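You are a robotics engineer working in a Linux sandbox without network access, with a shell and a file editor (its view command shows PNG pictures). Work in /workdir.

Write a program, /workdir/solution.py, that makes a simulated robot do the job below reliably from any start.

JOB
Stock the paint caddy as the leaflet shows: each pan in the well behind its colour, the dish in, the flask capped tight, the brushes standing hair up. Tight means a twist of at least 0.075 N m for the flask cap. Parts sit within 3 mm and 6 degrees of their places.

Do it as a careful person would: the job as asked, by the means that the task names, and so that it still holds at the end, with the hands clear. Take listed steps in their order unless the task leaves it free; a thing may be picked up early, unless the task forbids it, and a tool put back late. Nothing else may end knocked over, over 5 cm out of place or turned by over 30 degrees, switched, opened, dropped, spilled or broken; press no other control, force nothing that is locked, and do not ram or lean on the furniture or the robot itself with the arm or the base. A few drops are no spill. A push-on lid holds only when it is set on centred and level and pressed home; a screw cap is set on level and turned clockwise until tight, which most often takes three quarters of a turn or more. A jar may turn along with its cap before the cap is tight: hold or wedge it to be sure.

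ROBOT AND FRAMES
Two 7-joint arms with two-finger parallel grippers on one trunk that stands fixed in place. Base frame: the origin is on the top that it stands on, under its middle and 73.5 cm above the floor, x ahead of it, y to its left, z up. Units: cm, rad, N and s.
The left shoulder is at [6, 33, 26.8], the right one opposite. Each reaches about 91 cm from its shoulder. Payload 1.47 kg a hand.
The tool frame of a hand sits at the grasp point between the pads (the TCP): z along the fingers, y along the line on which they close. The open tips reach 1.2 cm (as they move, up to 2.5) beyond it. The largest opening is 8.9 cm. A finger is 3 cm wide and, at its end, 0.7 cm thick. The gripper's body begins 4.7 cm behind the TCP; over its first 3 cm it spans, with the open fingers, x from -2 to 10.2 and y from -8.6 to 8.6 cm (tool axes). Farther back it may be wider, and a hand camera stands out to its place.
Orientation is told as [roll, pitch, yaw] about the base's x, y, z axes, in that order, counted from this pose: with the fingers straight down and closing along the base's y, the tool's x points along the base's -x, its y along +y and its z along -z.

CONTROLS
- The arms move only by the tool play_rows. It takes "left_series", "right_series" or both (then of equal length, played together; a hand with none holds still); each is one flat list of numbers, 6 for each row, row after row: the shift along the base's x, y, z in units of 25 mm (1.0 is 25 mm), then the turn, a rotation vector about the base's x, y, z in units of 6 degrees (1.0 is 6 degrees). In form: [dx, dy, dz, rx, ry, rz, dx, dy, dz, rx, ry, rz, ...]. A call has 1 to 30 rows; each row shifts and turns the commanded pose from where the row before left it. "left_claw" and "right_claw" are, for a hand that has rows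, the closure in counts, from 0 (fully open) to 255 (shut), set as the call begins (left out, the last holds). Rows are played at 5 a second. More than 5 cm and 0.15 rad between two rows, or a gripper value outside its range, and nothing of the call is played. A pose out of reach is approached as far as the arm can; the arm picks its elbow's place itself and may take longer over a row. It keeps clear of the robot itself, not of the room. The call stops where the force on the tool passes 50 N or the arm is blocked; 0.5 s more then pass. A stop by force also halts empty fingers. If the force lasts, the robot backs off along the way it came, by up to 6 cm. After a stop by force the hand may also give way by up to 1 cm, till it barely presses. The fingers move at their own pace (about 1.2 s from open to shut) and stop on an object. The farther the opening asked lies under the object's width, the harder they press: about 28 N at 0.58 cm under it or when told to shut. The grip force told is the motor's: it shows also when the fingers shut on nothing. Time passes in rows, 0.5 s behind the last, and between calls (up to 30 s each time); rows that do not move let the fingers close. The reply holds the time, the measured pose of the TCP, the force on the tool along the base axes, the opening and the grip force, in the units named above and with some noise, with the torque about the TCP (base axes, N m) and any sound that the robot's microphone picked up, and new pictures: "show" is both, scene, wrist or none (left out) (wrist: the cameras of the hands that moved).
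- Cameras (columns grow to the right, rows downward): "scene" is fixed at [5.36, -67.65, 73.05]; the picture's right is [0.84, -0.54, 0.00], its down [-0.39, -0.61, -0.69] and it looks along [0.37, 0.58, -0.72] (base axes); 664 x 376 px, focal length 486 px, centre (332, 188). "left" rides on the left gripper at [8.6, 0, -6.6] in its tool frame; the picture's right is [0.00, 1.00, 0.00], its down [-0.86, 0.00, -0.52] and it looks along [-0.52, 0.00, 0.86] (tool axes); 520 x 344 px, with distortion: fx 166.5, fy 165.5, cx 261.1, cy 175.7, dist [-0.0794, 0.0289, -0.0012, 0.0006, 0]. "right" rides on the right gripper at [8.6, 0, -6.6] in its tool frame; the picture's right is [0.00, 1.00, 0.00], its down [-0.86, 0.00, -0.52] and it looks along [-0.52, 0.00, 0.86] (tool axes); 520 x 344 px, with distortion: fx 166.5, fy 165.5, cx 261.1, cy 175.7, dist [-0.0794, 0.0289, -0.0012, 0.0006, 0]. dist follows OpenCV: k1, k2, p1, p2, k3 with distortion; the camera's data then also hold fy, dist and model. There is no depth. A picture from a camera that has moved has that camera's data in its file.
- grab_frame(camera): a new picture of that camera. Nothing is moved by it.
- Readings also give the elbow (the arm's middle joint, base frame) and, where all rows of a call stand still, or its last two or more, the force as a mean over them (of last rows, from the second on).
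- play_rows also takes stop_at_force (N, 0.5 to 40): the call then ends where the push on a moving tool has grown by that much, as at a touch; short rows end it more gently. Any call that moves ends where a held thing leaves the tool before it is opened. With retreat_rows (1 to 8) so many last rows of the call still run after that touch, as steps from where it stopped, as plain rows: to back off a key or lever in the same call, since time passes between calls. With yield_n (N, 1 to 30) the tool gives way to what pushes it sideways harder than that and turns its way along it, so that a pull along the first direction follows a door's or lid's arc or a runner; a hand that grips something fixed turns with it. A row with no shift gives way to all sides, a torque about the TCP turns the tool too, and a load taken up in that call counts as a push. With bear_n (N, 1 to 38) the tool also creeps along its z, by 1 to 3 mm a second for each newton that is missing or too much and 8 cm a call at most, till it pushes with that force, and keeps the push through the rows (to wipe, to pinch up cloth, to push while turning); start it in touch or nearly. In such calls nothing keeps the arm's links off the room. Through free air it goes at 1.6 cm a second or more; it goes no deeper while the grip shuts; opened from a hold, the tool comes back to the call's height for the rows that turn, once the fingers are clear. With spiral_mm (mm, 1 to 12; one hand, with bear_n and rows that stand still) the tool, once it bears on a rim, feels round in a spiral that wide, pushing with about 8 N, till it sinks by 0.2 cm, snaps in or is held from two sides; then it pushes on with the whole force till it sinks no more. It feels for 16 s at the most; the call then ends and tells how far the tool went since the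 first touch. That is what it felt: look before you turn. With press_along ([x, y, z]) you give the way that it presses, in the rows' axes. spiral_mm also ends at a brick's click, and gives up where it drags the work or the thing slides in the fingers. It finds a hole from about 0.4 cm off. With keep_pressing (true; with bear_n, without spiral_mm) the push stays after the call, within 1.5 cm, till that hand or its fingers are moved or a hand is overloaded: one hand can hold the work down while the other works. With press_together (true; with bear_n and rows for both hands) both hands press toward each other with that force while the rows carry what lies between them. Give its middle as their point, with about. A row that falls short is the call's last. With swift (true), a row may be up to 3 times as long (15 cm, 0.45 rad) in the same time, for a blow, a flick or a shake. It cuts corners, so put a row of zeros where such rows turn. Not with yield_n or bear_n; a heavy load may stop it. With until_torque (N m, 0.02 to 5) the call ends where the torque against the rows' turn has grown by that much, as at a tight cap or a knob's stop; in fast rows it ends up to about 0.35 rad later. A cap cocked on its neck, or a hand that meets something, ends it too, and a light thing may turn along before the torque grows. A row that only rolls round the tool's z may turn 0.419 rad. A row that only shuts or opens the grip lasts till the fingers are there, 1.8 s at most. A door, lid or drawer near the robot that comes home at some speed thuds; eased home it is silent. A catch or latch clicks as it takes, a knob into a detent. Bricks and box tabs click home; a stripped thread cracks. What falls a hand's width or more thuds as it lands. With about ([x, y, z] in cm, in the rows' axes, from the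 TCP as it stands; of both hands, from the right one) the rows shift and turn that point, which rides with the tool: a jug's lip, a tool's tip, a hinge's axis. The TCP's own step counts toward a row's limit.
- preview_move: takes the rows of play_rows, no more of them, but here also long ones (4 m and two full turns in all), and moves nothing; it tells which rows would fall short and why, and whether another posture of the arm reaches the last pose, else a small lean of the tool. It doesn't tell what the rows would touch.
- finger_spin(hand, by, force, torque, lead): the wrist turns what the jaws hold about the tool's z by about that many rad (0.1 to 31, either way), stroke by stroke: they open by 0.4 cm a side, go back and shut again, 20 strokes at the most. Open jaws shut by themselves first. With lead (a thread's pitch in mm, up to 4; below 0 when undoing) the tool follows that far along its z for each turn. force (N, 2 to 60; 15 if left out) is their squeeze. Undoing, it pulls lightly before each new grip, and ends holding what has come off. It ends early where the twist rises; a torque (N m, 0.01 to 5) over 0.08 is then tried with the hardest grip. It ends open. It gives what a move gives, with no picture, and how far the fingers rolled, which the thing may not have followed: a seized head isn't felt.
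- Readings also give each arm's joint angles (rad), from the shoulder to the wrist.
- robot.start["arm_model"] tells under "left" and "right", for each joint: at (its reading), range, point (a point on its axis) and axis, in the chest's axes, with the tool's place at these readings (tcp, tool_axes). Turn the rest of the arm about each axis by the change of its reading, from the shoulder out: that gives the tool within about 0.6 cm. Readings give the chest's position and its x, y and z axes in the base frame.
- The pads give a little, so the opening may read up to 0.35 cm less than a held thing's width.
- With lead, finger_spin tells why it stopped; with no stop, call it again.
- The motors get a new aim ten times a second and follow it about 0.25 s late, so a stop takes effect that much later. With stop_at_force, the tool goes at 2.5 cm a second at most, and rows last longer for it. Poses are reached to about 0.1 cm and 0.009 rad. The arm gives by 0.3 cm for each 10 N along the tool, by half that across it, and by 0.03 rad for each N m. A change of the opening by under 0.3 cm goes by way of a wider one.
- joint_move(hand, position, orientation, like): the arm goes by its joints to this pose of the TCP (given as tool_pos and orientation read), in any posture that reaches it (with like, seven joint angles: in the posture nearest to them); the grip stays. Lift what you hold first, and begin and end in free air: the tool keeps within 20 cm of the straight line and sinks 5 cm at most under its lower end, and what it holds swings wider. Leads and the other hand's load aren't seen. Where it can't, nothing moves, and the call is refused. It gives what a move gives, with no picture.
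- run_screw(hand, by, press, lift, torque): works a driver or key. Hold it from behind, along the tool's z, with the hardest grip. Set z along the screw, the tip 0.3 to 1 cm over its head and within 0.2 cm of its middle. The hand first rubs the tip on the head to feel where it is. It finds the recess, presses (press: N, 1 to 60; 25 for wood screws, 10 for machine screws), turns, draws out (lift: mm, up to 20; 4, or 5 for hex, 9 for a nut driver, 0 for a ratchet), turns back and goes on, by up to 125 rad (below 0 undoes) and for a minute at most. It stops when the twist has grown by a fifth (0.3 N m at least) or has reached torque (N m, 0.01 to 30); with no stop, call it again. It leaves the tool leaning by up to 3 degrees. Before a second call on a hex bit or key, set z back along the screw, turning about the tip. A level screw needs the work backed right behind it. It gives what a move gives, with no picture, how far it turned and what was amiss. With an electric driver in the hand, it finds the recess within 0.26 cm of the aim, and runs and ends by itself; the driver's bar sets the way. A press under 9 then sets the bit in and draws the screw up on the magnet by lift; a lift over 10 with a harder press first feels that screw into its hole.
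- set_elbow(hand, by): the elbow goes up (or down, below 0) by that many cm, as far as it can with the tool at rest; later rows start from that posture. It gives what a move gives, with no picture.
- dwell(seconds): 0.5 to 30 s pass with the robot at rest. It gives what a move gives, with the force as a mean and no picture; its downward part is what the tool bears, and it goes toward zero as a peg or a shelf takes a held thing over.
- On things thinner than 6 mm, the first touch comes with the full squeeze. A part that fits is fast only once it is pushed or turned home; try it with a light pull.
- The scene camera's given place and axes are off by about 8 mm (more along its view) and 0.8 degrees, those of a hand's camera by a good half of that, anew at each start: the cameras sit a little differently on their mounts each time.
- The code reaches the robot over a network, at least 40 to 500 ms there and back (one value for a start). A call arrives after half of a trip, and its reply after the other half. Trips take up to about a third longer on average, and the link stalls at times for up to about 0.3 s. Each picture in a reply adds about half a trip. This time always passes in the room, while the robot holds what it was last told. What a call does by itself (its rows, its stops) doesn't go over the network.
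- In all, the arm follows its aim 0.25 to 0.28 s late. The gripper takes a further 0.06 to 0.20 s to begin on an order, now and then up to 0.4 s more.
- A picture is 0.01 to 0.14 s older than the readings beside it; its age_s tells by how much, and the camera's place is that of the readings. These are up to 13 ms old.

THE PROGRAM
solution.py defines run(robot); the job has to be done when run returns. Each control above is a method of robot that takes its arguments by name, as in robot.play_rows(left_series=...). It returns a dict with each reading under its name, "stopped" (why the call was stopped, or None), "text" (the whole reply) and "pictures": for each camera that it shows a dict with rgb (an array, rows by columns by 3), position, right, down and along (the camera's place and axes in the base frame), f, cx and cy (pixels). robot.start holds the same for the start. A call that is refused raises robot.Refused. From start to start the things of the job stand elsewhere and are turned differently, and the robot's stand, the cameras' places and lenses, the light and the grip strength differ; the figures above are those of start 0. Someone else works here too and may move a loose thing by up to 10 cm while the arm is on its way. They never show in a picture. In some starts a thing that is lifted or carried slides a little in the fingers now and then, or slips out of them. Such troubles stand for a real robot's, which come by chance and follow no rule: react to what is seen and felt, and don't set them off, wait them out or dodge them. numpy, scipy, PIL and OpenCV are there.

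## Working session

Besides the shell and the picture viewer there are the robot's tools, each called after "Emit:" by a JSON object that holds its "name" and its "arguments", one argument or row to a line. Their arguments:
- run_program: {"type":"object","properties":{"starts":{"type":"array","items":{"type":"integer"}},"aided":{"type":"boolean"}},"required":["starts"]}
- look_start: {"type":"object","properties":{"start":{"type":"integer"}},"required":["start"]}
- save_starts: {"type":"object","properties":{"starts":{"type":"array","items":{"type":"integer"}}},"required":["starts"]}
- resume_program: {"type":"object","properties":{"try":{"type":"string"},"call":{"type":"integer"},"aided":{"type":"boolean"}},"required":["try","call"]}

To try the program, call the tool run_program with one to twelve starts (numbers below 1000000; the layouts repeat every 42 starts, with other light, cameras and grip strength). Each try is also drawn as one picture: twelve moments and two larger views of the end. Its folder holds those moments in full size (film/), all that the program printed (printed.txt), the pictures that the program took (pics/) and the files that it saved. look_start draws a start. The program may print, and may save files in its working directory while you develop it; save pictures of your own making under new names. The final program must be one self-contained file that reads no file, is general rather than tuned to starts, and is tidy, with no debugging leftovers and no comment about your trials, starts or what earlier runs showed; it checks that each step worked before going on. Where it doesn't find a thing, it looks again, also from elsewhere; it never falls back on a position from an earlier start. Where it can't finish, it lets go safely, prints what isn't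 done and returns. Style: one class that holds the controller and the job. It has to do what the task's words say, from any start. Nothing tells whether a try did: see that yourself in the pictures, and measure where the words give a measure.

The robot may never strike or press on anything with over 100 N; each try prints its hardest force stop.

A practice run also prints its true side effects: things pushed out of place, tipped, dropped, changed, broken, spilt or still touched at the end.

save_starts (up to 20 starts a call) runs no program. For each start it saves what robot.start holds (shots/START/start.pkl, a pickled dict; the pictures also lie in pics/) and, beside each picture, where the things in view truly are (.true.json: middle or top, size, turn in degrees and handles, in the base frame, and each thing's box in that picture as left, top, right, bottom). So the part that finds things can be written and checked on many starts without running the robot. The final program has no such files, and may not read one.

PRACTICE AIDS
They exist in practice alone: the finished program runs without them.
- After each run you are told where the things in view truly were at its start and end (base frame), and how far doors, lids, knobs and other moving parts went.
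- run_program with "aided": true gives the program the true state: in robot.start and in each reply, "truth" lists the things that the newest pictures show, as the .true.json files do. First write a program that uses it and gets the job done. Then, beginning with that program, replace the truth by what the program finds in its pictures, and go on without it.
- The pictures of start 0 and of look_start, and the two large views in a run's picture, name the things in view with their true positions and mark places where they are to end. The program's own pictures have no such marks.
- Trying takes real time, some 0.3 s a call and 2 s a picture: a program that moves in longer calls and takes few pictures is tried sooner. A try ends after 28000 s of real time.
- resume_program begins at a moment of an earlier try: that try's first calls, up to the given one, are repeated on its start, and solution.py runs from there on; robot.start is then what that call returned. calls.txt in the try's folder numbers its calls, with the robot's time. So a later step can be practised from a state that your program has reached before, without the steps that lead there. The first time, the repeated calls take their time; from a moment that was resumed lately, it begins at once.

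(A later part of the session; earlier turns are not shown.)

Emit:
{"name": "run_program", "arguments": {
  "starts": [47,54,57,67,74,43],
  "aided": true
}}

```text
start 47: the program ran to its end; ended at 1257 s after 511 calls; force stops 0; side effects: none; picture: runs/016_start47/film.png
truly, at the start (base frame, cm): paint caddy middle [23.3, -33.6, 1.4], turned -85.0 degrees; yellow paint pan middle [33.9, -57.0, 0.7], turned -68.0 degrees; orange paint pan middle [10.5, -56.5, 0.7], turned -27.0 degrees; red paint pan middle [42.3, -52.4, 0.7], turned -76.0 degrees; pink paint pan middle [16.7, -50.7, 0.7], turned -98.0 degrees; purple paint pan middle [44.5, -60.5, 0.7], turned -69.0 degrees; blue paint pan middle [8.7, -43.8, 0.7], turned 4.0 degrees; teal paint pan middle [15.5, -58.8, 0.7], turned -55.0 degrees; green paint pan middle [39.2, -57.6, 0.7], turned -145.0 degrees; beige paint pan middle [27.0, -56.3, 0.7], turned -88.0 degrees; brown paint pan middle [39.1, -64.5, 0.7], turned -111.0 degrees; grey paint pan middle [10.2, -50.6, 0.7], turned -58.0 degrees; black paint pan middle [36.3, -51.6, 0.7], turned -77.0 degrees; mixing dish middle [41.1, -44.2, 0.9], turned -61.0 degrees; square water flask middle [36.3, -31.2, 3.1], turned -155.0 degrees; thin red brush middle [34.1, -11.3, 1.7], turned -88.0 degrees
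truly, at the end (base frame, cm): paint caddy middle [22.8, -33.6, 1.4], turned -86.0 degrees; yellow paint pan middle [23.7, -22.4, 2.9], turned 94.0 degrees; orange paint pan middle [23.9, -25.2, 2.9], turned 94.0 degrees; red paint pan middle [24.1, -28.0, 2.9], turned 94.0 degrees; pink paint pan middle [24.3, -30.8, 2.9], turned 94.0 degrees; purple paint pan middle [31.0, -63.9, 0.7], turned -60.0 degrees; blue paint pan middle [24.6, -36.3, 2.9], turned 94.0 degrees; teal paint pan middle [18.2, -22.8, 2.9], turned 94.0 degrees; green paint pan middle [18.3, -25.6, 2.9], turned -86.0 degrees; beige paint pan middle [18.5, -28.4, 2.9], turned -86.0 degrees; brown paint pan middle [18.7, -31.1, 2.9], turned -86.0 degrees; grey paint pan middle [18.9, -33.9, 2.9], turned -86.0 degrees; black paint pan middle [19.1, -36.7, 2.9], turned 94.0 degrees; mixing dish middle [20.0, -42.9, 3.1], turned -82.0 degrees; square water flask middle [27.5, -42.5, 4.3], turned 94.0 degrees; thin red brush middle [27.8, -22.4, 8.6], turned 139.0 degrees
68, -0.5 ,  4.21]), 0.7, np.float64(2.1), '') dt 0.4
[485 1184s]   again red brush ok [ 34.12 -11.34   1.74] d [-0.02 -0.11] sc 0.51 miss 0.21 [([34.1, -11.3, 1.8], -88.0, 90)]
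[488 1190s]   hold A [ 0.02 -0.03] 0.3 deg sc 0.59 ('true-est', array([ 0.01, -0.03,  0.02]), 90)
[492 1202s]   hold B [ 0.02 -0.07] -0.1 deg sc 0.43 ('true-est', array([0.06, 0.03, 0.09]), 0)
[496 1226s]   lower False err [0.12 0.05 1.92] pitch 1.07 SPIRAL 
[499 1228s]   hold B [ 0.41 -0.09] -3.6 deg sc 0.40 ('true-est', array([0.03, 0.04, 0.36]), 2)
[499 1228s]   caddy True (array([ 22.78, -33.71,   0.  ]), -86.3)
[503 1244s]   lower True err [ 0.21  0.33 -0.44] pitch 1.13 SPIRAL  sank and bears again, or is held from
[507 1249s]   placed red brush False 1 off 0.19 lean 0.8 sc 0.13 seat [ 27.79 -22.86   8.6 ] [([27.8, -22.4, 8.6], 139.0, 4)]
Not done: the purple pan is not in its place.
...................................................................................................
...................................................................................................
...................................................................................................
...................................................................................................
...................................................................................................
...................................................................................................
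...................................................................................................
...................................................................................................
...................................................................................................
...................................................................................................
...................................................................................................
...................................................................................................
...................................................................................................
...................................................................................................
...................................................................................................
...................................................................................................

[510 1257s] END done 17

start 54: the program ran to its end; ended at 165 s after 94 calls; force stops 0; side effects: wc blue is still touched; picture: runs/016_start54/film.png
truly, at the start (base frame, cm): paint caddy middle [23.2, -24.8, 1.4], turned -79.0 degrees; yellow paint pan middle [34.4, -46.1, 0.7], turned -99.0 degrees; orange paint pan middle [9.5, -46.7, 0.7], turned -109.0 degrees; red paint pan middle [45.6, -40.5, 0.7], turned -82.0 degrees; pink paint pan middle [21.0, -51.6, 0.7], turned -92.0 degrees; purple paint pan middle [53.2, -41.9, 0.7], turned -59.0 degrees; blue paint pan middle [21.7, -42.2, 0.7], turned -87.0 degrees; teal paint pan middle [16.8, -45.9, 0.7], turned -2.0 degrees; green paint pan middle [48.8, -47.5, 0.7], turned -73.0 degrees;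 beige paint pan middle [27.1, -46.8, 0.7], turned -95.0 degrees; brown paint pan middle [46.0, -52.6, 0.7], turned -90.0 degrees; grey paint pan middle [9.4, -41.1, 0.7], turned -100.0 degrees; black paint pan middle [37.8, -39.3, 0.7], turned -87.0 degrees; mixing dish middle [40.3, -32.9, 0.9], turned -110.0 degrees; square water flask middle [42.3, -24.4, 3.1], turned -75.0 degrees; thin red brush middle [36.2, -2.4, 1.7], turned -102.0 degrees
truly, at the end (base frame, cm): paint caddy middle [26.2, -25.2, 1.4], turned -77.0 degrees; yellow paint pan middle [34.4, -46.1, 0.7], turned -99.0 degrees; red paint pan middle [45.6, -40.5, 0.7], turned -82.0 degrees; pink paint pan middle [21.0, -51.6, 0.7], turned -92.0 degrees; purple paint pan middle [53.2, -41.9, 0.7], turned -59.0 degrees; blue paint pan middle [30.5, -22.7, 9.9], turned -114.0 degrees; teal paint pan middle [16.8, -45.9, 0.7], turned -2.0 degrees; green paint pan middle [48.8, -47.5, 0.7], turned -73.0 degrees; beige paint pan middle [27.1, -46.8, 0.7], turned -95.0 degrees; brown paint pan middle [46.0, -52.6, 0.7], turned -90.0 degrees; grey paint pan middle [9.4, -41.1, 0.7], turned -100.0 degrees; black paint pan middle [37.8, -39.3, 0.7], turned -87.0 degrees; mixing dish middle [40.3, -32.9, 0.9], turned -110.0 degrees; square water flask middle [42.3, -24.4, 3.1], turned -75.0 degrees; thin red brush middle [36.2, -2.4, 1.7], turned -102.0 degrees; medium blue brush middle [35.4, -5.9, 1.8], turned -102.0 degrees
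tion.py", line 541, in misses
    remount(view, values[3:])
    ~~~~~~~^^^^^^^^^^^^^^^^^^
  File "solution.py", line 394, in remount
    view.pose = view.told @ frame(mount[:3], spun(mount[3:]))
                                             ~~~~^^^^^^^^^^^
  File "solution.py", line 30, in spun
    return cv2.Rodrigues(np.asarray(spin, float))[0]
           ~~~~~~~~~~~~~^^^^^^^^^^^^^^^^^^^^^^^^^
cv2.error: OpenCV(4.12.0) /io/opencv/modules/calib3d/src/calibration_base.cpp:131: error: (-2:Unspecified error) in function 'void cv::Rodrigues(cv::InputArray, cv::OutputArray, cv::OutputArray)'
> Input matrix must be 1x3 or 3x1 for a rotation vector, or 3x3 for a rotation matrix:
>     '((srcSz == Size(3, 1) || srcSz == Size(1, 3)) && srccn == 1) || (srcSz == Size(1, 1) && srccn == 3) || (srcSz == Size(3, 3) && srccn == 1)'
> where
>     'srcSz' is [1 x 0]

[94 164s] CRASH
...................................................................................................
...................................................................................................
...................................................................................................
...................................................................................................
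...................................................................................................
...................................................................................................
...................................................................................................
...................................................................................................
...................................................................................................
...................................................................................................
...................................................................................................
...................................................................................................
...................................................................................................
...................................................................................................
...................................................................................................
...................................................................................................

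[94 164s] END done 0

start 57: the program ran to its end; ended at 1283 s after 653 calls; force stops 0; side effects: none; picture: runs/016_start57/film.png
truly, at the start (base frame, cm): paint caddy middle [23.8, -4.6, 1.4], turned -93.0 degrees; yellow paint pan middle [40.3, -18.1, 0.7], turned -77.0 degrees; orange paint pan middle [13.3, -26.7, 0.7], turned -91.0 degrees; red paint pan middle [46.4, -22.8, 0.7], turned -91.0 degrees; pink paint pan middle [16.2, -22.1, 0.7], turned -82.0 degrees; purple paint pan middle [47.1, -29.9, 0.7], turned -84.0 degrees; blue paint pan middle [11.4, -17.4, 0.7], turned -115.0 degrees; teal paint pan middle [17.3, -35.3, 0.7], turned -90.0 degrees; green paint pan middle [29.5, -31.8, 0.7], turned -78.0 degrees; beige paint pan middle [30.2, -25.6, 0.7], turned 31.0 degrees; brown paint pan middle [39.2, -30.6, 0.7], turned -82.0 degrees; grey paint pan middle [21.5, -29.4, 0.7], turned -75.0 degrees; black paint pan middle [40.2, -25.5, 0.7], turned 37.0 degrees; mixing dish middle [38.3, -11.0, 0.9], turned -127.0 degrees; square water flask middle [38.5, -3.4, 3.1], turned -95.0 degrees; thin red brush middle [33.5, 17.4, 1.7], turned -109.0 degrees
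truly, at the end (base frame, cm): paint caddy middle [23.9, -4.4, 1.4], turned -96.0 degrees; yellow paint pan middle [26.6, 6.7, 2.9], turned 84.0 degrees; orange paint pan middle [13.3, -26.7, 0.7], turned -91.0 degrees; red paint pan middle [26.0, 1.0, 2.9], turned 85.0 degrees; pink paint pan middle [25.8, -1.7, 2.9], turned -95.0 degrees; purple paint pan middle [25.5, -4.5, 2.9], turned 85.0 degrees; blue paint pan middle [25.3, -7.3, 2.9], turned -96.0 degrees; teal paint pan middle [21.1, 7.1, 2.9], turned 84.0 degrees; green paint pan middle [20.8, 4.3, 2.9], turned 84.0 degrees; beige paint pan middle [20.5, 1.6, 2.9], turned -96.0 degrees; brown paint pan middle [20.3, -1.2, 2.9], turned 84.0 degrees; grey paint pan middle [20.0, -4.0, 2.9], turned 84.0 degrees; black paint pan middle [19.7, -6.7, 2.9], turned -96.0 degrees; mixing dish middle [19.6, -13.0, 3.1], turned -13.0 degrees; square water flask middle [27.1, -13.8, 4.3], turned 174.0 degrees; thin red brush middle [30.6, 5.6, 8.6], turned -170.0 degrees
s]   lower True err [ 0.03 -0.01  0.17] pitch 1.07  he force on the tool changed by as muc
[632 1242s]   placed blue brush False 1 off 0.94 lean 3.2 sc 0.61 seat [29.95 -0.45  8.6 ] []
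[632 1242s] PLAN red brush ('left', array([30.36, -0.52,  3.72, -0.5 ,  3.32]), 0.7, np.float64(2.1), '') dt 0.4
[637 1255s]   again red brush ok [33.66 17.43  1.78] d [0.07 0.  ] sc 0.57 miss 0.20 [([33.5, 17.4, 1.8], -109.0, 90)]
[640 1258s]   hold A [-0.08 -0.01] 0.1 deg sc 0.56 ('true-est', array([ 0.21, -0.04, -0.12]), 90)
[644 1269s]   hold B [0.03 0.02] -0.3 deg sc 0.42 ('true-est', array([-0.04,  0.02, -0.23]), 0)
[646 1273s]   lower True err [0.03 0.06 0.18] pitch 1.07  he force on the tool changed by as muc
[650 1277s]   placed red brush True 1 off 0.30 lean 1.2 sc 0.57 seat [30.52  5.52  8.6 ] [([30.6, 5.6, 8.6], -170.0, 0)]
Not done: the orange pan is not in its place.
...................................................................................................
...................................................................................................
...................................................................................................
...................................................................................................
...................................................................................................
...................................................................................................
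...................................................................................................
...................................................................................................
...................................................................................................
...................................................................................................
...................................................................................................
...................................................................................................
...................................................................................................
...................................................................................................
...................................................................................................
...................................................................................................

[653 1283s] END done 17

start 67: the program ran to its end; ended at 1079 s after 526 calls; force stops 0; side effects: none; picture: runs/016_start67/film.png
truly, at the start (base frame, cm): paint caddy middle [25.8, -4.3, 1.4], turned -89.0 degrees; yellow paint pan middle [35.0, -28.5, 0.7], turned -70.0 degrees; orange paint pan middle [7.8, -19.7, 0.7], turned -106.0 degrees; red paint pan middle [43.3, -23.4, 0.7], turned -92.0 degrees; pink paint pan middle [16.8, -29.9, 0.7], turned -91.0 degrees; purple paint pan middle [44.3, -33.8, 0.7], turned -79.0 degrees; blue paint pan middle [13.8, -16.6, 0.7], turned -66.0 degrees; teal paint pan middle [28.5, -32.6, 0.7], turned -70.0 degrees; green paint pan middle [41.1, -28.7, 0.7], turned 130.0 degrees; beige paint pan middle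 [17.4, -22.9, 0.7], turned -89.0 degrees; brown paint pan middle [37.4, -33.5, 0.7], turned -95.0 degrees; grey paint pan middle [23.9, -26.3, 0.7], turned -124.0 degrees; black paint pan middle [36.3, -22.3, 0.7], turned -83.0 degrees; mixing dish middle [40.9, -14.8, 0.9], turned -106.0 degrees; square water flask middle [38.1, -3.3, 3.1], turned -100.0 degrees; thin red brush middle [20.1, 18.4, 1.7], turned -87.0 degrees
truly, at the end (base frame, cm): paint caddy middle [25.9, -4.3, 1.4], turned -89.0 degrees; yellow paint pan middle [27.3, 6.9, 2.9], turned 91.0 degrees; orange paint pan middle [27.3, 4.1, 2.9], turned 91.0 degrees; red paint pan middle [27.4, 1.3, 2.9], turned 91.0 degrees; pink paint pan middle [27.5, -1.5, 2.9], turned 91.0 degrees; purple paint pan middle [27.5, -4.3, 2.9], turned 91.0 degrees; blue paint pan middle [27.5, -7.0, 2.9], turned 91.0 degrees; teal paint pan middle [21.7, 6.8, 2.9], turned 91.0 degrees; green paint pan middle [21.8, 4.0, 2.9], turned -89.0 degrees; beige paint pan middle [21.8, 1.2, 2.9], turned -89.0 degrees; brown paint pan middle [21.9, -1.6, 2.9], turned 91.0 degrees; grey paint pan middle [21.9, -4.3, 2.9], turned -89.0 degrees; black paint pan middle [22.0, -7.1, 2.9], turned 91.0 degrees; mixing dish middle [22.6, -13.4, 3.1], turned -14.0 degrees; square water flask middle [30.1, -13.3, 4.3], turned 2.0 degrees; thin red brush middle [31.4, 6.3, 8.6], turned -161.0 degrees
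 997s]   hold A [ 0.01 -0.04] 0.4 deg sc 0.55 
[488 1008s]   hold B [0.03 0.12] -0.3 deg sc 0.44 
[491 1013s]   lower True err [ 0.07 -0.05  0.28] pitch 1.07 press 
[495 1017s]   placed blue brush False 1 off 0.93 lean 2.8 sc 0.65 seat [31.66  0.45  8.6 ] []
[495 1017s] PLAN red brush ('left', array([19.35, -0.86,  3.75, -0.5 ,  4.05]), 0.7, np.float64(2.1), '') dt 0.4
[501 1032s]   again red brush ok [20.18 18.52  1.81] d [0.11 0.06] sc 0.50 miss 0.21 [([20.1, 18.4, 1.8], -87.0, 90)]
[504 1036s]   hold A [-0.07 -0.04] 0.4 deg sc 0.57 ('true-est', array([ 0.18,  0.  , -0.06]), 90)
[508 1046s]   hold B [ 0.07 -0.07] -0.6 deg sc 0.53 ('true-est', array([-0.08,  0.08, -0.2 ]), 1)
[512 1068s]   lower True err [ 0.05 -0.01 -0.04] pitch 1.08 SPIRAL 
[516 1072s]   placed red brush True 1 off 0.21 lean 1.2 sc 0.62 seat [31.54  6.41  8.6 ] [([31.4, 6.3, 8.6], -161.0, 0)]
...................................................................................................
...................................................................................................
...................................................................................................
...................................................................................................
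...................................................................................................
...................................................................................................
...................................................................................................
...................................................................................................
...................................................................................................
...................................................................................................
...................................................................................................
...................................................................................................
...................................................................................................
...................................................................................................
...................................................................................................
...................................................................................................

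[519 1079s] END done 18

start 74: the program ran to its end; ended at 1021 s after 494 calls; force stops 0; side effects: none; picture: runs/016_start74/film.png
truly, at the start (base frame, cm): paint caddy middle [24.3, -13.1, 1.4], turned -103.0 degrees; yellow paint pan middle [35.1, -37.7, 0.7], turned -95.0 degrees; orange paint pan middle [10.0, -42.6, 0.7], turned -78.0 degrees; red paint pan middle [41.7, -31.7, 0.7], turned -92.0 degrees; pink paint pan middle [27.7, -36.2, 0.7], turned -73.0 degrees; purple paint pan middle [45.2, -38.8, 0.7], turned -97.0 degrees; blue paint pan middle [15.7, -33.4, 0.7], turned -112.0 degrees; teal paint pan middle [27.9, -41.6, 0.7], turned -109.0 degrees; green paint pan middle [39.9, -41.5, 0.7], turned 173.0 degrees; beige paint pan middle [24.0, -31.2, 0.7], turned -83.0 degrees; brown paint pan middle [35.0, -43.2, 0.7], turned -90.0 degrees; grey paint pan middle [16.4, -39.5, 0.7], turned -115.0 degrees; black paint pan middle [34.4, -32.8, 0.7], turned -97.0 degrees; mixing dish middle [39.9, -21.7, 0.9], turned -73.0 degrees; square water flask middle [41.6, -14.3, 3.1], turned -90.0 degrees; thin red brush middle [25.5, 9.4, 1.7], turned -86.0 degrees
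truly, at the end (base frame, cm): paint caddy middle [24.3, -13.5, 1.4], turned -103.0 degrees; yellow paint pan middle [28.4, -3.0, 2.9], turned 77.0 degrees; orange paint pan middle [27.7, -5.7, 2.9], turned 77.0 degrees; red paint pan middle [27.1, -8.4, 2.9], turned 77.0 degrees; pink paint pan middle [26.5, -11.2, 2.9], turned 77.0 degrees; purple paint pan middle [25.9, -13.9, 2.9], turned 77.0 degrees; blue paint pan middle [15.7, -33.4, 0.7], turned -112.0 degrees; teal paint pan middle [22.9, -1.7, 2.9], turned 77.0 degrees; green paint pan middle [22.3, -4.5, 2.9], turned -103.0 degrees; beige paint pan middle [21.7, -7.2, 2.9], turned 77.0 degrees; brown paint pan middle [21.0, -9.9, 2.9], turned 77.0 degrees; grey paint pan middle [20.4, -12.6, 2.9], turned 77.0 degrees; black paint pan middle [19.8, -15.3, 2.9], turned -103.0 degrees; mixing dish middle [18.9, -21.5, 3.1], turned -76.0 degrees; square water flask middle [26.2, -23.3, 4.3], turned 167.0 degrees; thin red brush middle [32.1, -4.5, 8.6], turned -149.0 degrees
] pitch 1.06 SPIRAL 
[473 973s]   placed blue brush False 1 off 0.96 lean 3.1 sc 0.61 seat [ 30.79 -10.26   8.6 ] []
[473 973s] PLAN red brush ('left', array([29.94, -0.92,  3.62, -0.5 ,  4.13]), 0.7, np.float64(2.1), '') dt 0.4
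[478 987s]   again red brush ok [25.55  9.17  1.68] d [ 0.01 -0.22] sc 0.54 miss 0.19 [([25.6, 9.3, 1.8], -86.0, 90)]
[481 991s]   hold A [-0.06 -0.  ] 0.0 deg sc 0.44 ('true-est', array([ 0.02, -0.01,  0.  ]), 90)
[485 1003s]   hold B [-0.01 -0.09] 0.1 deg sc 0.39 ('true-est', array([ 0.06, -0.01, -0.  ]), 0)
[485 1003s]   caddy True (array([ 24.2 , -13.56,   0.  ]), -102.9)
[487 1008s]   lower True err [ 0.05 -0.   -0.07] pitch 1.07  he force on the tool changed by as muc
[491 1012s]   placed red brush False 1 off 0.58 lean 1.5 sc 0.60 seat [32.09 -4.66  8.6 ] [([32.1, -4.5, 8.6], -149.0, 0)]
Not done: the blue pan is not in its place.
...................................................................................................
...................................................................................................
...................................................................................................
...................................................................................................
...................................................................................................
...................................................................................................
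...................................................................................................
...................................................................................................
...................................................................................................
...................................................................................................
...................................................................................................
...................................................................................................
...................................................................................................
...................................................................................................
...................................................................................................
...................................................................................................

[494 1020s] END done 17

start 43: the program ran to its end; ended at 1014 s after 503 calls; force stops 0; side effects: none; picture: runs/016_start43/film.png
truly, at the start (base frame, cm): paint caddy middle [27.2, -2.4, 1.4], turned 95.0 degrees; yellow paint pan middle [34.5, -27.3, 0.7], turned -124.0 degrees; red paint pan middle [41.9, -21.5, 0.7], turned -92.0 degrees; pink paint pan middle [26.8, -27.5, 0.7], turned -96.0 degrees; purple paint pan middle [49.0, -23.1, 0.7], turned -123.0 degrees; blue paint pan middle [22.5, -22.2, 0.7], turned -88.0 degrees; teal paint pan middle [25.8, -34.5, 0.7], turned -101.0 degrees; green paint pan middle [41.2, -30.6, 0.7], turned -123.0 degrees; beige paint pan middle [27.6, -19.5, 0.7], turned -82.0 degrees; brown paint pan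 middle [31.1, -34.2, 0.7], turned -83.0 degrees; grey paint pan middle [16.1, -21.2, 0.7], turned -63.0 degrees; black paint pan middle [36.7, -22.5, 0.7], turned -95.0 degrees; mixing dish middle [42.2, -12.5, 0.9], turned -98.0 degrees; square water flask middle [41.0, -3.9, 3.1], turned -83.0 degrees; thin red brush middle [25.1, 19.6, 1.7], turned -94.0 degrees; medium blue brush middle [24.9, 16.0, 1.8], turned -94.0 degrees
truly, at the end (base frame, cm): paint caddy middle [27.2, -2.1, 1.4], turned 95.0 degrees; yellow paint pan middle [26.8, -13.4, 2.9], turned 95.0 degrees; red paint pan middle [26.2, -7.8, 2.9], turned -84.0 degrees; pink paint pan middle [25.9, -5.1, 2.9], turned -84.0 degrees; purple paint pan middle [25.6, -2.3, 2.9], turned 95.0 degrees; blue paint pan middle [25.4, 0.5, 2.9], turned -85.0 degrees; teal paint pan middle [32.3, -12.8, 2.9], turned -84.0 degrees; green paint pan middle [32.1, -10.0, 2.9], turned 96.0 degrees; beige paint pan middle [31.7, -7.3, 2.9], turned 96.0 degrees; brown paint pan middle [31.5, -4.5, 2.9], turned 95.0 degrees; grey paint pan middle [31.2, -1.7, 2.9], turned 95.0 degrees; black paint pan middle [30.9, 1.0, 2.9], turned 95.0 degrees; mixing dish middle [29.8, 7.2, 3.1], turned -3.0 degrees; square water flask middle [22.3, 6.5, 4.3], turned -175.0 degrees; thin red brush middle [22.5, -13.1, 8.6], turned 143.0 degrees; medium blue brush middle [22.0, -7.1, 8.6], turned 142.0 degrees
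78 966s]   caddy True (array([27.16, -2.  ,  0.  ]), 95.8)
[478 966s]   placed blue brush True 1 off 0.08 lean 0.2 sc 0.64 seat [21.94 -7.05  8.6 ] [([22.0, -7.1, 8.6], 142.0, 0)]
[478 966s] PLAN red brush ('left', array([22.12, -0.64,  3.77, -0.5 ,  3.71]), 0.7, np.float64(2.1), '') dt 0.4
[484 980s]   again red brush ok [25.18 19.71  1.84] d [0.12 0.06] sc 0.55 miss 0.23 [([25.1, 19.6, 1.8], -94.0, 90)]
[487 984s]   hold A [-0.26 -0.04] 0.4 deg sc 0.49 ('true-est', array([ 0.3 ,  0.05, -0.17]), 90)
[493 999s]   hold B [-0.    0.02] -0.0 deg sc 0.50 ('true-est', array([-0.12, -0.04, -0.28]), 1)
[495 1004s]   lower True err [ 0.   -0.06  0.29] pitch 1.07  he force on the tool changed by as muc
[499 1008s]   placed red brush False 1 off 0.45 lean 1.4 sc 0.66 seat [ 22.55 -13.02   8.6 ] [([22.5, -13.1, 8.6], 143.0, 0)]
Not done: the orange pan is not in its place.
...................................................................................................
...................................................................................................
...................................................................................................
...................................................................................................
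...................................................................................................
...................................................................................................
...................................................................................................
...................................................................................................
...................................................................................................
...................................................................................................
...................................................................................................
...................................................................................................
...................................................................................................
...................................................................................................
...................................................................................................
...................................................................................................

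[502 1014s] END done 17
```

```bash
cd /workdir; ls; ls src tmp; wc -l src/*; cat build.sh; cat src/00_head.py src/10_geom.py src/12_robot.py src/15_model.py
```

```text
build.sh
pics
runs
shots
solution.py
src
start0
tmp
src:
00_head.py
10_geom.py
12_robot.py
15_model.py
20_vision.py
25_caddy.py
30_search.py
35_grasp.py
40_ctrl.py
50_see.py
60_plan.py
70_handle.py
99_run.py

tmp:
M0.pkl
a.png
b.png
ba.py
base.py
d1.py
d2.py
d3.py
dbg.py
f1.py
f2.py
f3.py
fing.py
k1.py
lib0.py
m.png
m_left.npy
m_right.npy
main.py
mont.py
mont2.py
off.py
p1.py
p2.py
p2a.txt
p2b.txt
q1.py
q10.py
q11.py
q12.py
q13.py
q2.py
q3.py
q4.py
q5.py
q6.py
q7.py
q8.py
q9.py
r.py
r2.py
rec.py
s3.py
sol_core.py
sol_core_v2.py
src_v1
src_v2
st2.py
stats.py
t1.py
t2.py
tri.py
v.py
view.py
x_cap.py
   14 src/00_head.py
  182 src/10_geom.py
   75 src/12_robot.py
   73 src/15_model.py
  143 src/20_vision.py
  102 src/25_caddy.py
  142 src/30_search.py
   45 src/35_grasp.py
  166 src/40_ctrl.py
  117 src/50_see.py
   85 src/60_plan.py
  137 src/70_handle.py
    4 src/99_run.py
 1285 total
#!/bin/bash
# build.sh [tail files...]  -> solution.py
cd /workdir
cat src/[0-8]*.py > tmp/sol_core.py
if [ $# -eq 0 ]; then cat tmp/sol_core.py src/99_run.py > solution.py; else cat tmp/sol_core.py "$@" > solution.py; fi
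python3 -c "import ast;ast.parse(open('solution.py').read())"
"""Stock the paint caddy in the leaflet's order: pans, dish, flask, cap, brushes.

Everything is found with the hand cameras, which are first calibrated on the caddy's colour marks.
Lengths are in cm, angles in rad, forces in N. A pose is a 4 x 4 matrix in the base frame. A stance
(x, y, z, pitch, yaw) is a pose of the tool in which the jaws close level.
"""
import functools
import itertools
from types import SimpleNamespace

import cv2
import numpy as np
from scipy.optimize import least_squares, linear_sum_assignment
from scipy.spatial.transform import Rotation

# ---------------------------------------------------------------- geometry

UP, FINGERS_DOWN = np.array([0.0, 0.0, 1.0]), np.diag([-1.0, 1.0, -1.0])


def turn(yaw=0.0, pitch=0.0, roll=0.0):
    """Rotation matrix: roll about x, then pitch about y, then yaw about z."""
    (cz, cy, cx), (sz, sy, sx) = np.cos([yaw, pitch, roll]), np.sin([yaw, pitch, roll])
    return np.array([[cz * cy, cz * sy * sx - sz * cx, cz * sy * cx + sz * sx],
                     [sz * cy, sz * sy * sx + cz * cx, sz * sy * cx - cz * sx],
                     [-sy, cy * sx, cy * cx]])


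def spun(spin):
    return cv2.Rodrigues(np.asarray(spin, float))[0]


def spin_of(axes):
    return Rotation.from_matrix(axes).as_rotvec()


def frame(origin=(0, 0, 0), axes=np.eye(3)):
    result = np.eye(4)
    result[:3, :3], result[:3, 3] = axes, origin
    return result


def inverse(pose):
    return frame(-pose[:3, 3] @ pose[:3, :3], pose[:3, :3].T)


def apply(pose, points):
    return np.asarray(points, float) @ pose[:3, :3].T + pose[:3, 3]


def nudged(pose, pivot, shift=(0, 0, 0), spin=(0, 0, 0)):
    """A pose shifted, and turned about a point of its own, along the outer axes."""
    point = apply(pose, pivot)
    return frame(point + shift, spun(spin)) @ frame(-point) @ pose


def slid(pose, values):
    """A pose shifted by values[:2] on the table and turned by values[2] about the upright."""
    return nudged(pose, (0, 0, 0), (*values[:2], 0), values[2] * UP)


def wrap(angle, period=2 * np.pi):
    return (angle + period / 2) % period - period / 2


def heading(vector):
    return np.arctan2(vector[1], vector[0])


def length(vector):
    return np.linalg.norm(vector, axis=-1)


def unit(vector):
    return vector / (length(vector)[..., None] + 1e-9)


def lean_of(pose):
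    return np.arccos(np.clip(pose[2, 2], -1, 1))


def tool_frame(stance):
    return frame(stance[:3], turn(stance[4], stance[3]) @ FINGERS_DOWN)


def stance_of(pose):
    yaw = heading(pose[:3, 1]) - np.pi / 2
    fingers = pose[:3, 2] @ turn(yaw)
    return np.r_[pose[:3, 3], np.arctan2(-fingers[0], -fingers[2]), yaw]


def raised(stance, by):
    return stance + (0, 0, by, 0, 0)


def backed(stance, by):
    """A stance drawn back along its fingers."""
    return stance - np.r_[by * tool_frame(stance)[:3, 2], 0, 0]


def subdivide(stances, step, swing):
    """Stances along a way, at most step apart in place and swing in angle; the first is left out."""
    way = []
    for start, end in zip(stances, stances[1:]):
        change = np.r_[(end - start)[:3], wrap((end - start)[3:])]
        count = int(np.ceil(max(length(change[:3]) / step, length(change[3:]) / swing, 0.5)))
        way += [start + change * (i + 1) / count for i in range(count)]
    return way


def outline(half_x, half_y, corner=0.0):
    """Anticlockwise outline of a rectangle with rounded corners."""
    steps = np.arange(7.5, 90, 15) if corner else [45.0]
    points = []
    for quarter, signs in enumerate([(1, 1), (-1, 1), (-1, -1), (1, -1)]):
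        for angle in np.radians(90 * quarter + np.array(steps)):
            bulge = corner * 1.005 * np.array([np.cos(angle), np.sin(angle)])
            points.append(np.array([half_x - corner, half_y - corner]) * signs + bulge)
    return np.array(points)


def circle(radius):
    return outline(radius, radius, radius)


def block(ring, low, high):
    return [(ring, low, "sharp"), (ring, high, "sharp")]


def solid(*pieces, marks=(), spacing=0.3):
    """Edge model of a body made of convex pieces, each a rising list of levels (outline, z, rim).

    A "sharp" rim shows whenever one of its faces does, a "soft" one only as a silhouette, None never.
    Marks are further outlines (outline, z) on a top face. The model holds points along the edges with
    the normals of the two faces that meet there, and each piece's planes and corners.
    """
    rows, hulls, corners = [], [], []

    def add(start, end, face_a, face_b, soft):
        count, along = max(1, round(length(end - start) / spacing)), unit(end - start)
        for share in (np.arange(count) + 0.5) / count:
            rows.append(np.concatenate([start + share * (end - start), along, face_a, face_b, (soft, len(hulls))]))

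    for levels in pieces:
        rings = np.array([np.c_[ring, np.full(len(ring), z)] for ring, z, _ in levels])
        sides = unit(np.cross(np.roll(rings, -1, 1)[:-1] - rings[:-1], rings[1:] - rings[:-1]))
        faces = [-UP + 0 * sides[0], *sides, UP + 0 * sides[0]]
        for level, i in np.ndindex(rings.shape[:2]):
            if level:
                add(rings[level - 1, i], rings[level, i], faces[level][i - 1], faces[level][i], rings.shape[1] > 4)
            if levels[level][2]:
                add(rings[level, i - 1], rings[level, i], faces[level][i - 1], faces[level + 1][i - 1],
                    levels[level][2] == "soft")
        offsets = np.r_[(sides * rings[:-1]).sum(2).ravel(), levels[-1][1], -levels[0][1]]
        hulls.append((np.vstack([*sides, UP, -UP]), offsets))
        corners.append(rings.reshape(-1, 3))
    for ring, z in marks:
        for i in range(len(ring)):
            add(np.r_[ring[i - 1], z], np.r_[ring[i], z], UP, UP, False)
    rows = np.array(rows)
    return SimpleNamespace(points=rows[:, :3], along=rows[:, 3:6], face_a=rows[:, 6:9], face_b=rows[:, 9:12],
                           soft=rows[:, 12] > 0, piece=rows[:, 13], hulls=hulls, piece_corners=corners,
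                           corners=np.vstack(corners), top=pieces[0][-1][:2])


def distance(shape, pose, other_pose):
    """The farthest that any corner of a shape goes between two poses."""
    return length(apply(pose, shape.corners) - apply(other_pose, shape.corners)).max()


def placed_hulls(shape, pose):
    """The planes of a shape's pieces in the base frame."""
    return [(normals @ pose[:3, :3].T, offsets + normals @ pose[:3, :3].T @ pose[:3, 3])
            for normals, offsets in shape.hulls]


def hidden_by(hull, points, eye):
    """Which of the points a convex hull hides from the eye."""
    normals, offsets = hull
    room, rate = offsets - 0.02 - points @ normals.T, (eye - points) @ normals.T
    reach = room / np.where(np.abs(rate) < 1e-9, 1e-9, rate)
    return np.where(rate < 0, reach, 0).max(1) < np.where(rate >= 0, reach, 1).min(1)


def gap_between(shape, pose, other, other_pose):
    """The distance between two shapes or somewhat less, up to 3 cm; below zero if they overlap."""
    gap, between = 3.0, inverse(pose) @ other_pose
    for outer, inner, change in ((shape, other, between), (other, shape, inverse(between))):
        points = apply(change, np.vstack([inner.corners, inner.points]))
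        for (normals, offsets), corners in zip(outer.hulls, outer.piece_corners):
            near = points[((points > corners.min(0) - gap) & (points < corners.max(0) + gap)).all(1)]
            if len(near):
                gap = min(gap, (near @ normals.T - offsets).max(1).min())
            if gap < 0:
                return gap
    return gap


# ---------------------------------------------------------------- the robot

HANDS = ("right", "left")
CAMERA_ON_TOOL = frame((8.63, 0, -6.6), turn(0, -0.5425) @ turn(np.pi / 2))
FULL_OPENING, OPENING_PER_COUNT = 8.89, 0.0349
COLUMN = solid([(circle(6.5), 0, "sharp"), (circle(6.0), 32, "sharp")], spacing=2.0)
POLE = solid(block(outline(9, 8), 0, 14), spacing=1.0)
TRANSIT_HEIGHTS = {"right": 11.0, "left": 19.0}

# Stances about an arm's own base: radius, bearing, z, pitch and yaw counted from the bearing.
PARKS = {"right": (32, -0.95, 28, 0, 2.0), "left": (30, 0.0, 27, 0, 1.6)}
SURVEYS = {"right": [(29, bearing, 16, 0.45, 0.8) for bearing in (-1.05, -0.45, 0.15, 0.75)]
           + [(42, bearing, 16, 0.4, 1.5) for bearing in (1.0, 0.55, 0.05, -0.45)],
           "left": [(44, -1.0, 19, 0.45, 1.0), (42, -0.5, 19, 0.4, 1.5), (33, -0.4, 19, 0.45, 0.8), (42, 0, 19, 0.4, 1.5)]}
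# Stances about a point: how far outward and across from it, z, pitch and yaw.
ROUND_VIEWS = [(3, -6, 14, 0, 4.8), (0, 0, 13, 0, 3.3), (1, 6, 12, 0.4, 1.7), (5, 0, 12, 0.45, 0.7)]


def tip_reach(opening):
    """How far the finger tips stand beyond the TCP; they swing forward as they close."""
    return np.sqrt(5.5 ** 2 - (opening / 2 - 0.9) ** 2) - 3.0


@functools.lru_cache(maxsize=None)
def hand_shape(opening):
    """The hand in the tool's frame; its last two pieces lie behind its camera."""
    def piece(*levels):
        return [(outline(np.ptp(xs) / 2, np.ptp(ys) / 2) + (np.mean(xs), np.mean(ys)), z, "sharp") for xs, ys, z in levels]

    tip, gap, wide, pieces = tip_reach(opening), opening / 2, (-1.55, 1.55), []
    for side in (-1, 1):
        end, finger, heel, knuckle = side * np.array([(gap, gap + 0.75), (gap, gap + 1.2), (gap, gap + 1.6),
                                                      (min(gap, 1.5), gap + 4.6)])
        pieces += [piece((wide, end, tip - 1.0), (wide, end, tip)),
                   piece((wide, finger, tip - 4.0), (wide, finger, tip - 1.0)),
                   piece((wide, knuckle, tip - 7.5), (wide, heel, tip - 4.0))]
    return solid(*pieces, piece(((-2.1, 2.1), (-5.8, 5.8), -7.5), ((-2.1, 2.1), (-5.3, 5.3), -4.4)),
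                 piece(((2.0, 11.0), (-2.4, 2.4), -9.5), ((7.0, 10.3), (-2.4, 2.4), -5.6)),
                 piece(((-5.0, 5.0), (-5.0, 5.0), -30.0), ((-3.0, 3.0), (-5.5, 5.5), -7.5)), spacing=0.8)


def grasp_stance(point, pitch, yaw, width, lead):
    """The stance with its lowest finger corner level with the point and the tips' middle lead beyond it."""
    reach = tip_reach(width)
    offset = (reach * np.sin(pitch) - lead, 0, reach * np.cos(pitch) + 1.5 * abs(np.sin(pitch)))
    return np.r_[point + turn(yaw) @ offset, pitch, yaw]


def arm_chain(arm, angles):
    """The tool's pose at these joint angles, and how each joint moves and turns it."""
    pose, points, axes = arm.chest, [], []
    for point, axis, change in zip(arm.points, arm.axes, angles - arm.angles):
        points.append(apply(pose, point))
        axes.append(pose[:3, :3] @ axis)
        pose = pose @ frame(point, spun(axis * change)) @ frame(-point)
    pose = pose @ arm.tool
    return pose, np.hstack([np.cross(axes, pose[:3, 3] - points), axes]).T


def upright_posture(arm, stance):
    """Joint angles that reach a stance with the elbow straight up, and the least play that they leave a joint."""
    bearing, target = heading(stance[:2] - arm.base), tool_frame(stance)
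    angles = np.array([arm.side * bearing, -0.1, 0, 2.3, 0, 1.0, arm.side * wrap(np.pi + bearing - stance[4])])
    for _ in range(30):
        pose, effect = arm_chain(arm, angles)
        miss = np.r_[(target - pose)[:3, 3] / 25, spin_of(target[:3, :3] @ pose[:3, :3].T)]
        if length(miss) < 0.004:
            angles[6] = wrap(angles[6])
            return angles, min(*angles - arm.limits[:, 0], *arm.limits[:, 1] - angles, angles[3] - 0.7, angles[5] - 0.15)
        effect[:3], effect[:, 2] = effect[:3] / 25, 0
        step = effect.T @ np.linalg.solve(effect @ effect.T + 1e-3 * np.eye(6), miss)
        angles += step * min(1, 0.3 / abs(step).max())
    return angles, -1.0


# ---------------------------------------------------------------- the things

# Colours as they look beside the table's grey; the paints are in the leaflet's order.
TABLE_RGB = np.array([118.0, 121.0, 130.0])
WOOD_RGB, WHITE_RGB, CAP_RGB, HAIR_RGB = (200, 165, 118), (200, 201, 205), (55, 95, 190), (108, 72, 52)
PAINTS = {"blue": (52, 80, 184), "purple": (102, 52, 142), "pink": (225, 131, 177), "red": (190, 46, 48),
          "orange": (219, 116, 50), "yellow": (216, 190, 46), "black": (46, 46, 49), "grey": (128, 132, 139),
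          "brown": (101, 64, 47), "beige": (207, 179, 135), "green": (53, 130, 55), "teal": (47, 148, 151)}
HANDLES = {"black": (50, 50, 53), "blue": (54, 70, 142), "red": (146, 48, 50)}

# The caddy in its own frame: x along the rows toward the dish, y toward the brush holes.
CADDY_TOP = 2.8
WELLS = {colour: (2.8 - 2.8 * (i % 6), 1.6 if i < 6 else -4.0) for i, colour in enumerate(PAINTS)}
DISH_PLACE, FLASK_PLACE = (9.1, -3.5), (9.1, 4.1)
HOLES = {"black": (1.5, 5.7), "blue": (-4.5, 5.7), "red": (-10.5, 5.7)}
BRUSH_RADII = {"black": 0.55, "blue": 0.45, "red": 0.35}
MARKS = ([("label", colour, (x, y - 2.45, CADDY_TOP)) for colour, (x, y) in WELLS.items()]
         + [("dot", colour, (x + 1.6, y, CADDY_TOP)) for colour, (x, y) in HOLES.items()]
         + [("hole", colour, (x, y, CADDY_TOP)) for colour, (x, y) in HOLES.items()])
MARK_PLACES = np.array([place for _, _, place in MARKS])
REST_HEIGHT = 1.35
THREAD_LENGTH, THREAD_PITCH_MM, CAP_TORQUE = 0.83, 2.8, 0.12

CADDY = solid(block(outline(13.5, 7.5), 0, CADDY_TOP),
              marks=[(circle(2.85) + DISH_PLACE, CADDY_TOP), (outline(1.75, 1.75) + FLASK_PLACE, CADDY_TOP)])
LEAFLET = solid([(outline(20, 21.5) + (20, 0), 0, "sharp"), (outline(12, 21.5) + (28, 0), 27.5, "sharp")], spacing=1.0)
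PAN = solid([(outline(0.91, 1.51), 0.87, None), (outline(0.91, 1.51), 1.43, "sharp")], block(outline(0.98, 1.57), 0, 0.87))
DISH = solid([(circle(2.75), 0, None), (circle(2.84), 1.68, "sharp")], marks=[(circle(2.5), 1.68)])
FLASK = solid(block(outline(1.69, 1.69, 0.39), 0, 4.68), [(circle(1.11), 4.68, None), (circle(1.11), 6.17, "sharp")],
              marks=[(circle(0.86), 6.17)])
CAP = solid(block(circle(1.4), 0, 1.4))


def brush_shape(radius):
    """A brush standing on its end: handle, ferrule and hair."""
    def levels(*rows):
        return [(circle(share * radius), z, rim) for share, z, rim in rows]

    return solid(levels((0.7, 0, "soft"), (1, 0.4 * radius, "soft"), (1, 8, None), (0.88, 11.35, "sharp")),
                 levels((0.86, 11.35, None), (0.68, 13.75, "sharp")),
                 levels((0.62, 13.75, None), (0.76, 14.35, None), (0.52, 15.1, None), (0.08, 16, None)))


def list_things():
    """The things of the job in the leaflet's order.

    Each has its seat in the caddy's frame, how far it sinks from the rim into that seat, its widths
    in the jaws along its y and x, the number of turns in which it looks the same (12 if round), and
    patches of points with the colour that they show. It is held at one of its anchors.
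    """
    def thing(name, shape, seat, sink, widths, turns, *patches):
        middle = UP * shape.corners[:, 2].max() / 2
        anchors = [UP * 6.5, UP * 5.5, UP * 8] if "brush" in name else [middle]
        return SimpleNamespace(name=name, kind=name.split()[-1], shape=shape, seat=frame(seat), sink=sink,
                               widths=widths, turns=turns, patches=patches, middle=middle, anchors=anchors,
                               pose=None, last_place=None, done=False)

    def patch(half_x, half_y, z):
        return [(x * half_x, y * half_y, z) for x in (-1, 0, 1) for y in (-1, -0.5, 0, 0.5, 1)]

    pans = [thing(colour + " pan", PAN, (*well, 2.2), 0.6, (3.2, 2.0), 2, (patch(0.5, 1.0, 1.43), PAINTS[colour]))
            for colour, well in WELLS.items()]
    brushes = [thing(colour + " brush", brush_shape(radius), (*HOLES[colour], 0.6), 2.2, (2 * radius,), 12,
                     ([UP * z for z in range(3, 11)], HANDLES[colour]), ([UP * z for z in (14.2, 14.4, 14.6)], HAIR_RGB))
               for colour, radius in BRUSH_RADII.items()]
    return [*pans,
            thing("dish", DISH, (*DISH_PLACE, 2.2), 0.6, (5.55,), 12, (patch(1.2, 1.2, 0.8), WHITE_RGB)),
            thing("flask", FLASK, (*FLASK_PLACE, 1.2), 1.6, (3.4, 3.4), 4,
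                  ([(*corner, 4.68) for corner in outline(1.2, 1.2)], WHITE_RGB)),
            thing("cap", CAP, (*FLASK_PLACE, 6.3), 0.0, (2.85,), 12, (patch(0.6, 0.6, 1.4), CAP_RGB)),
            *brushes]
```

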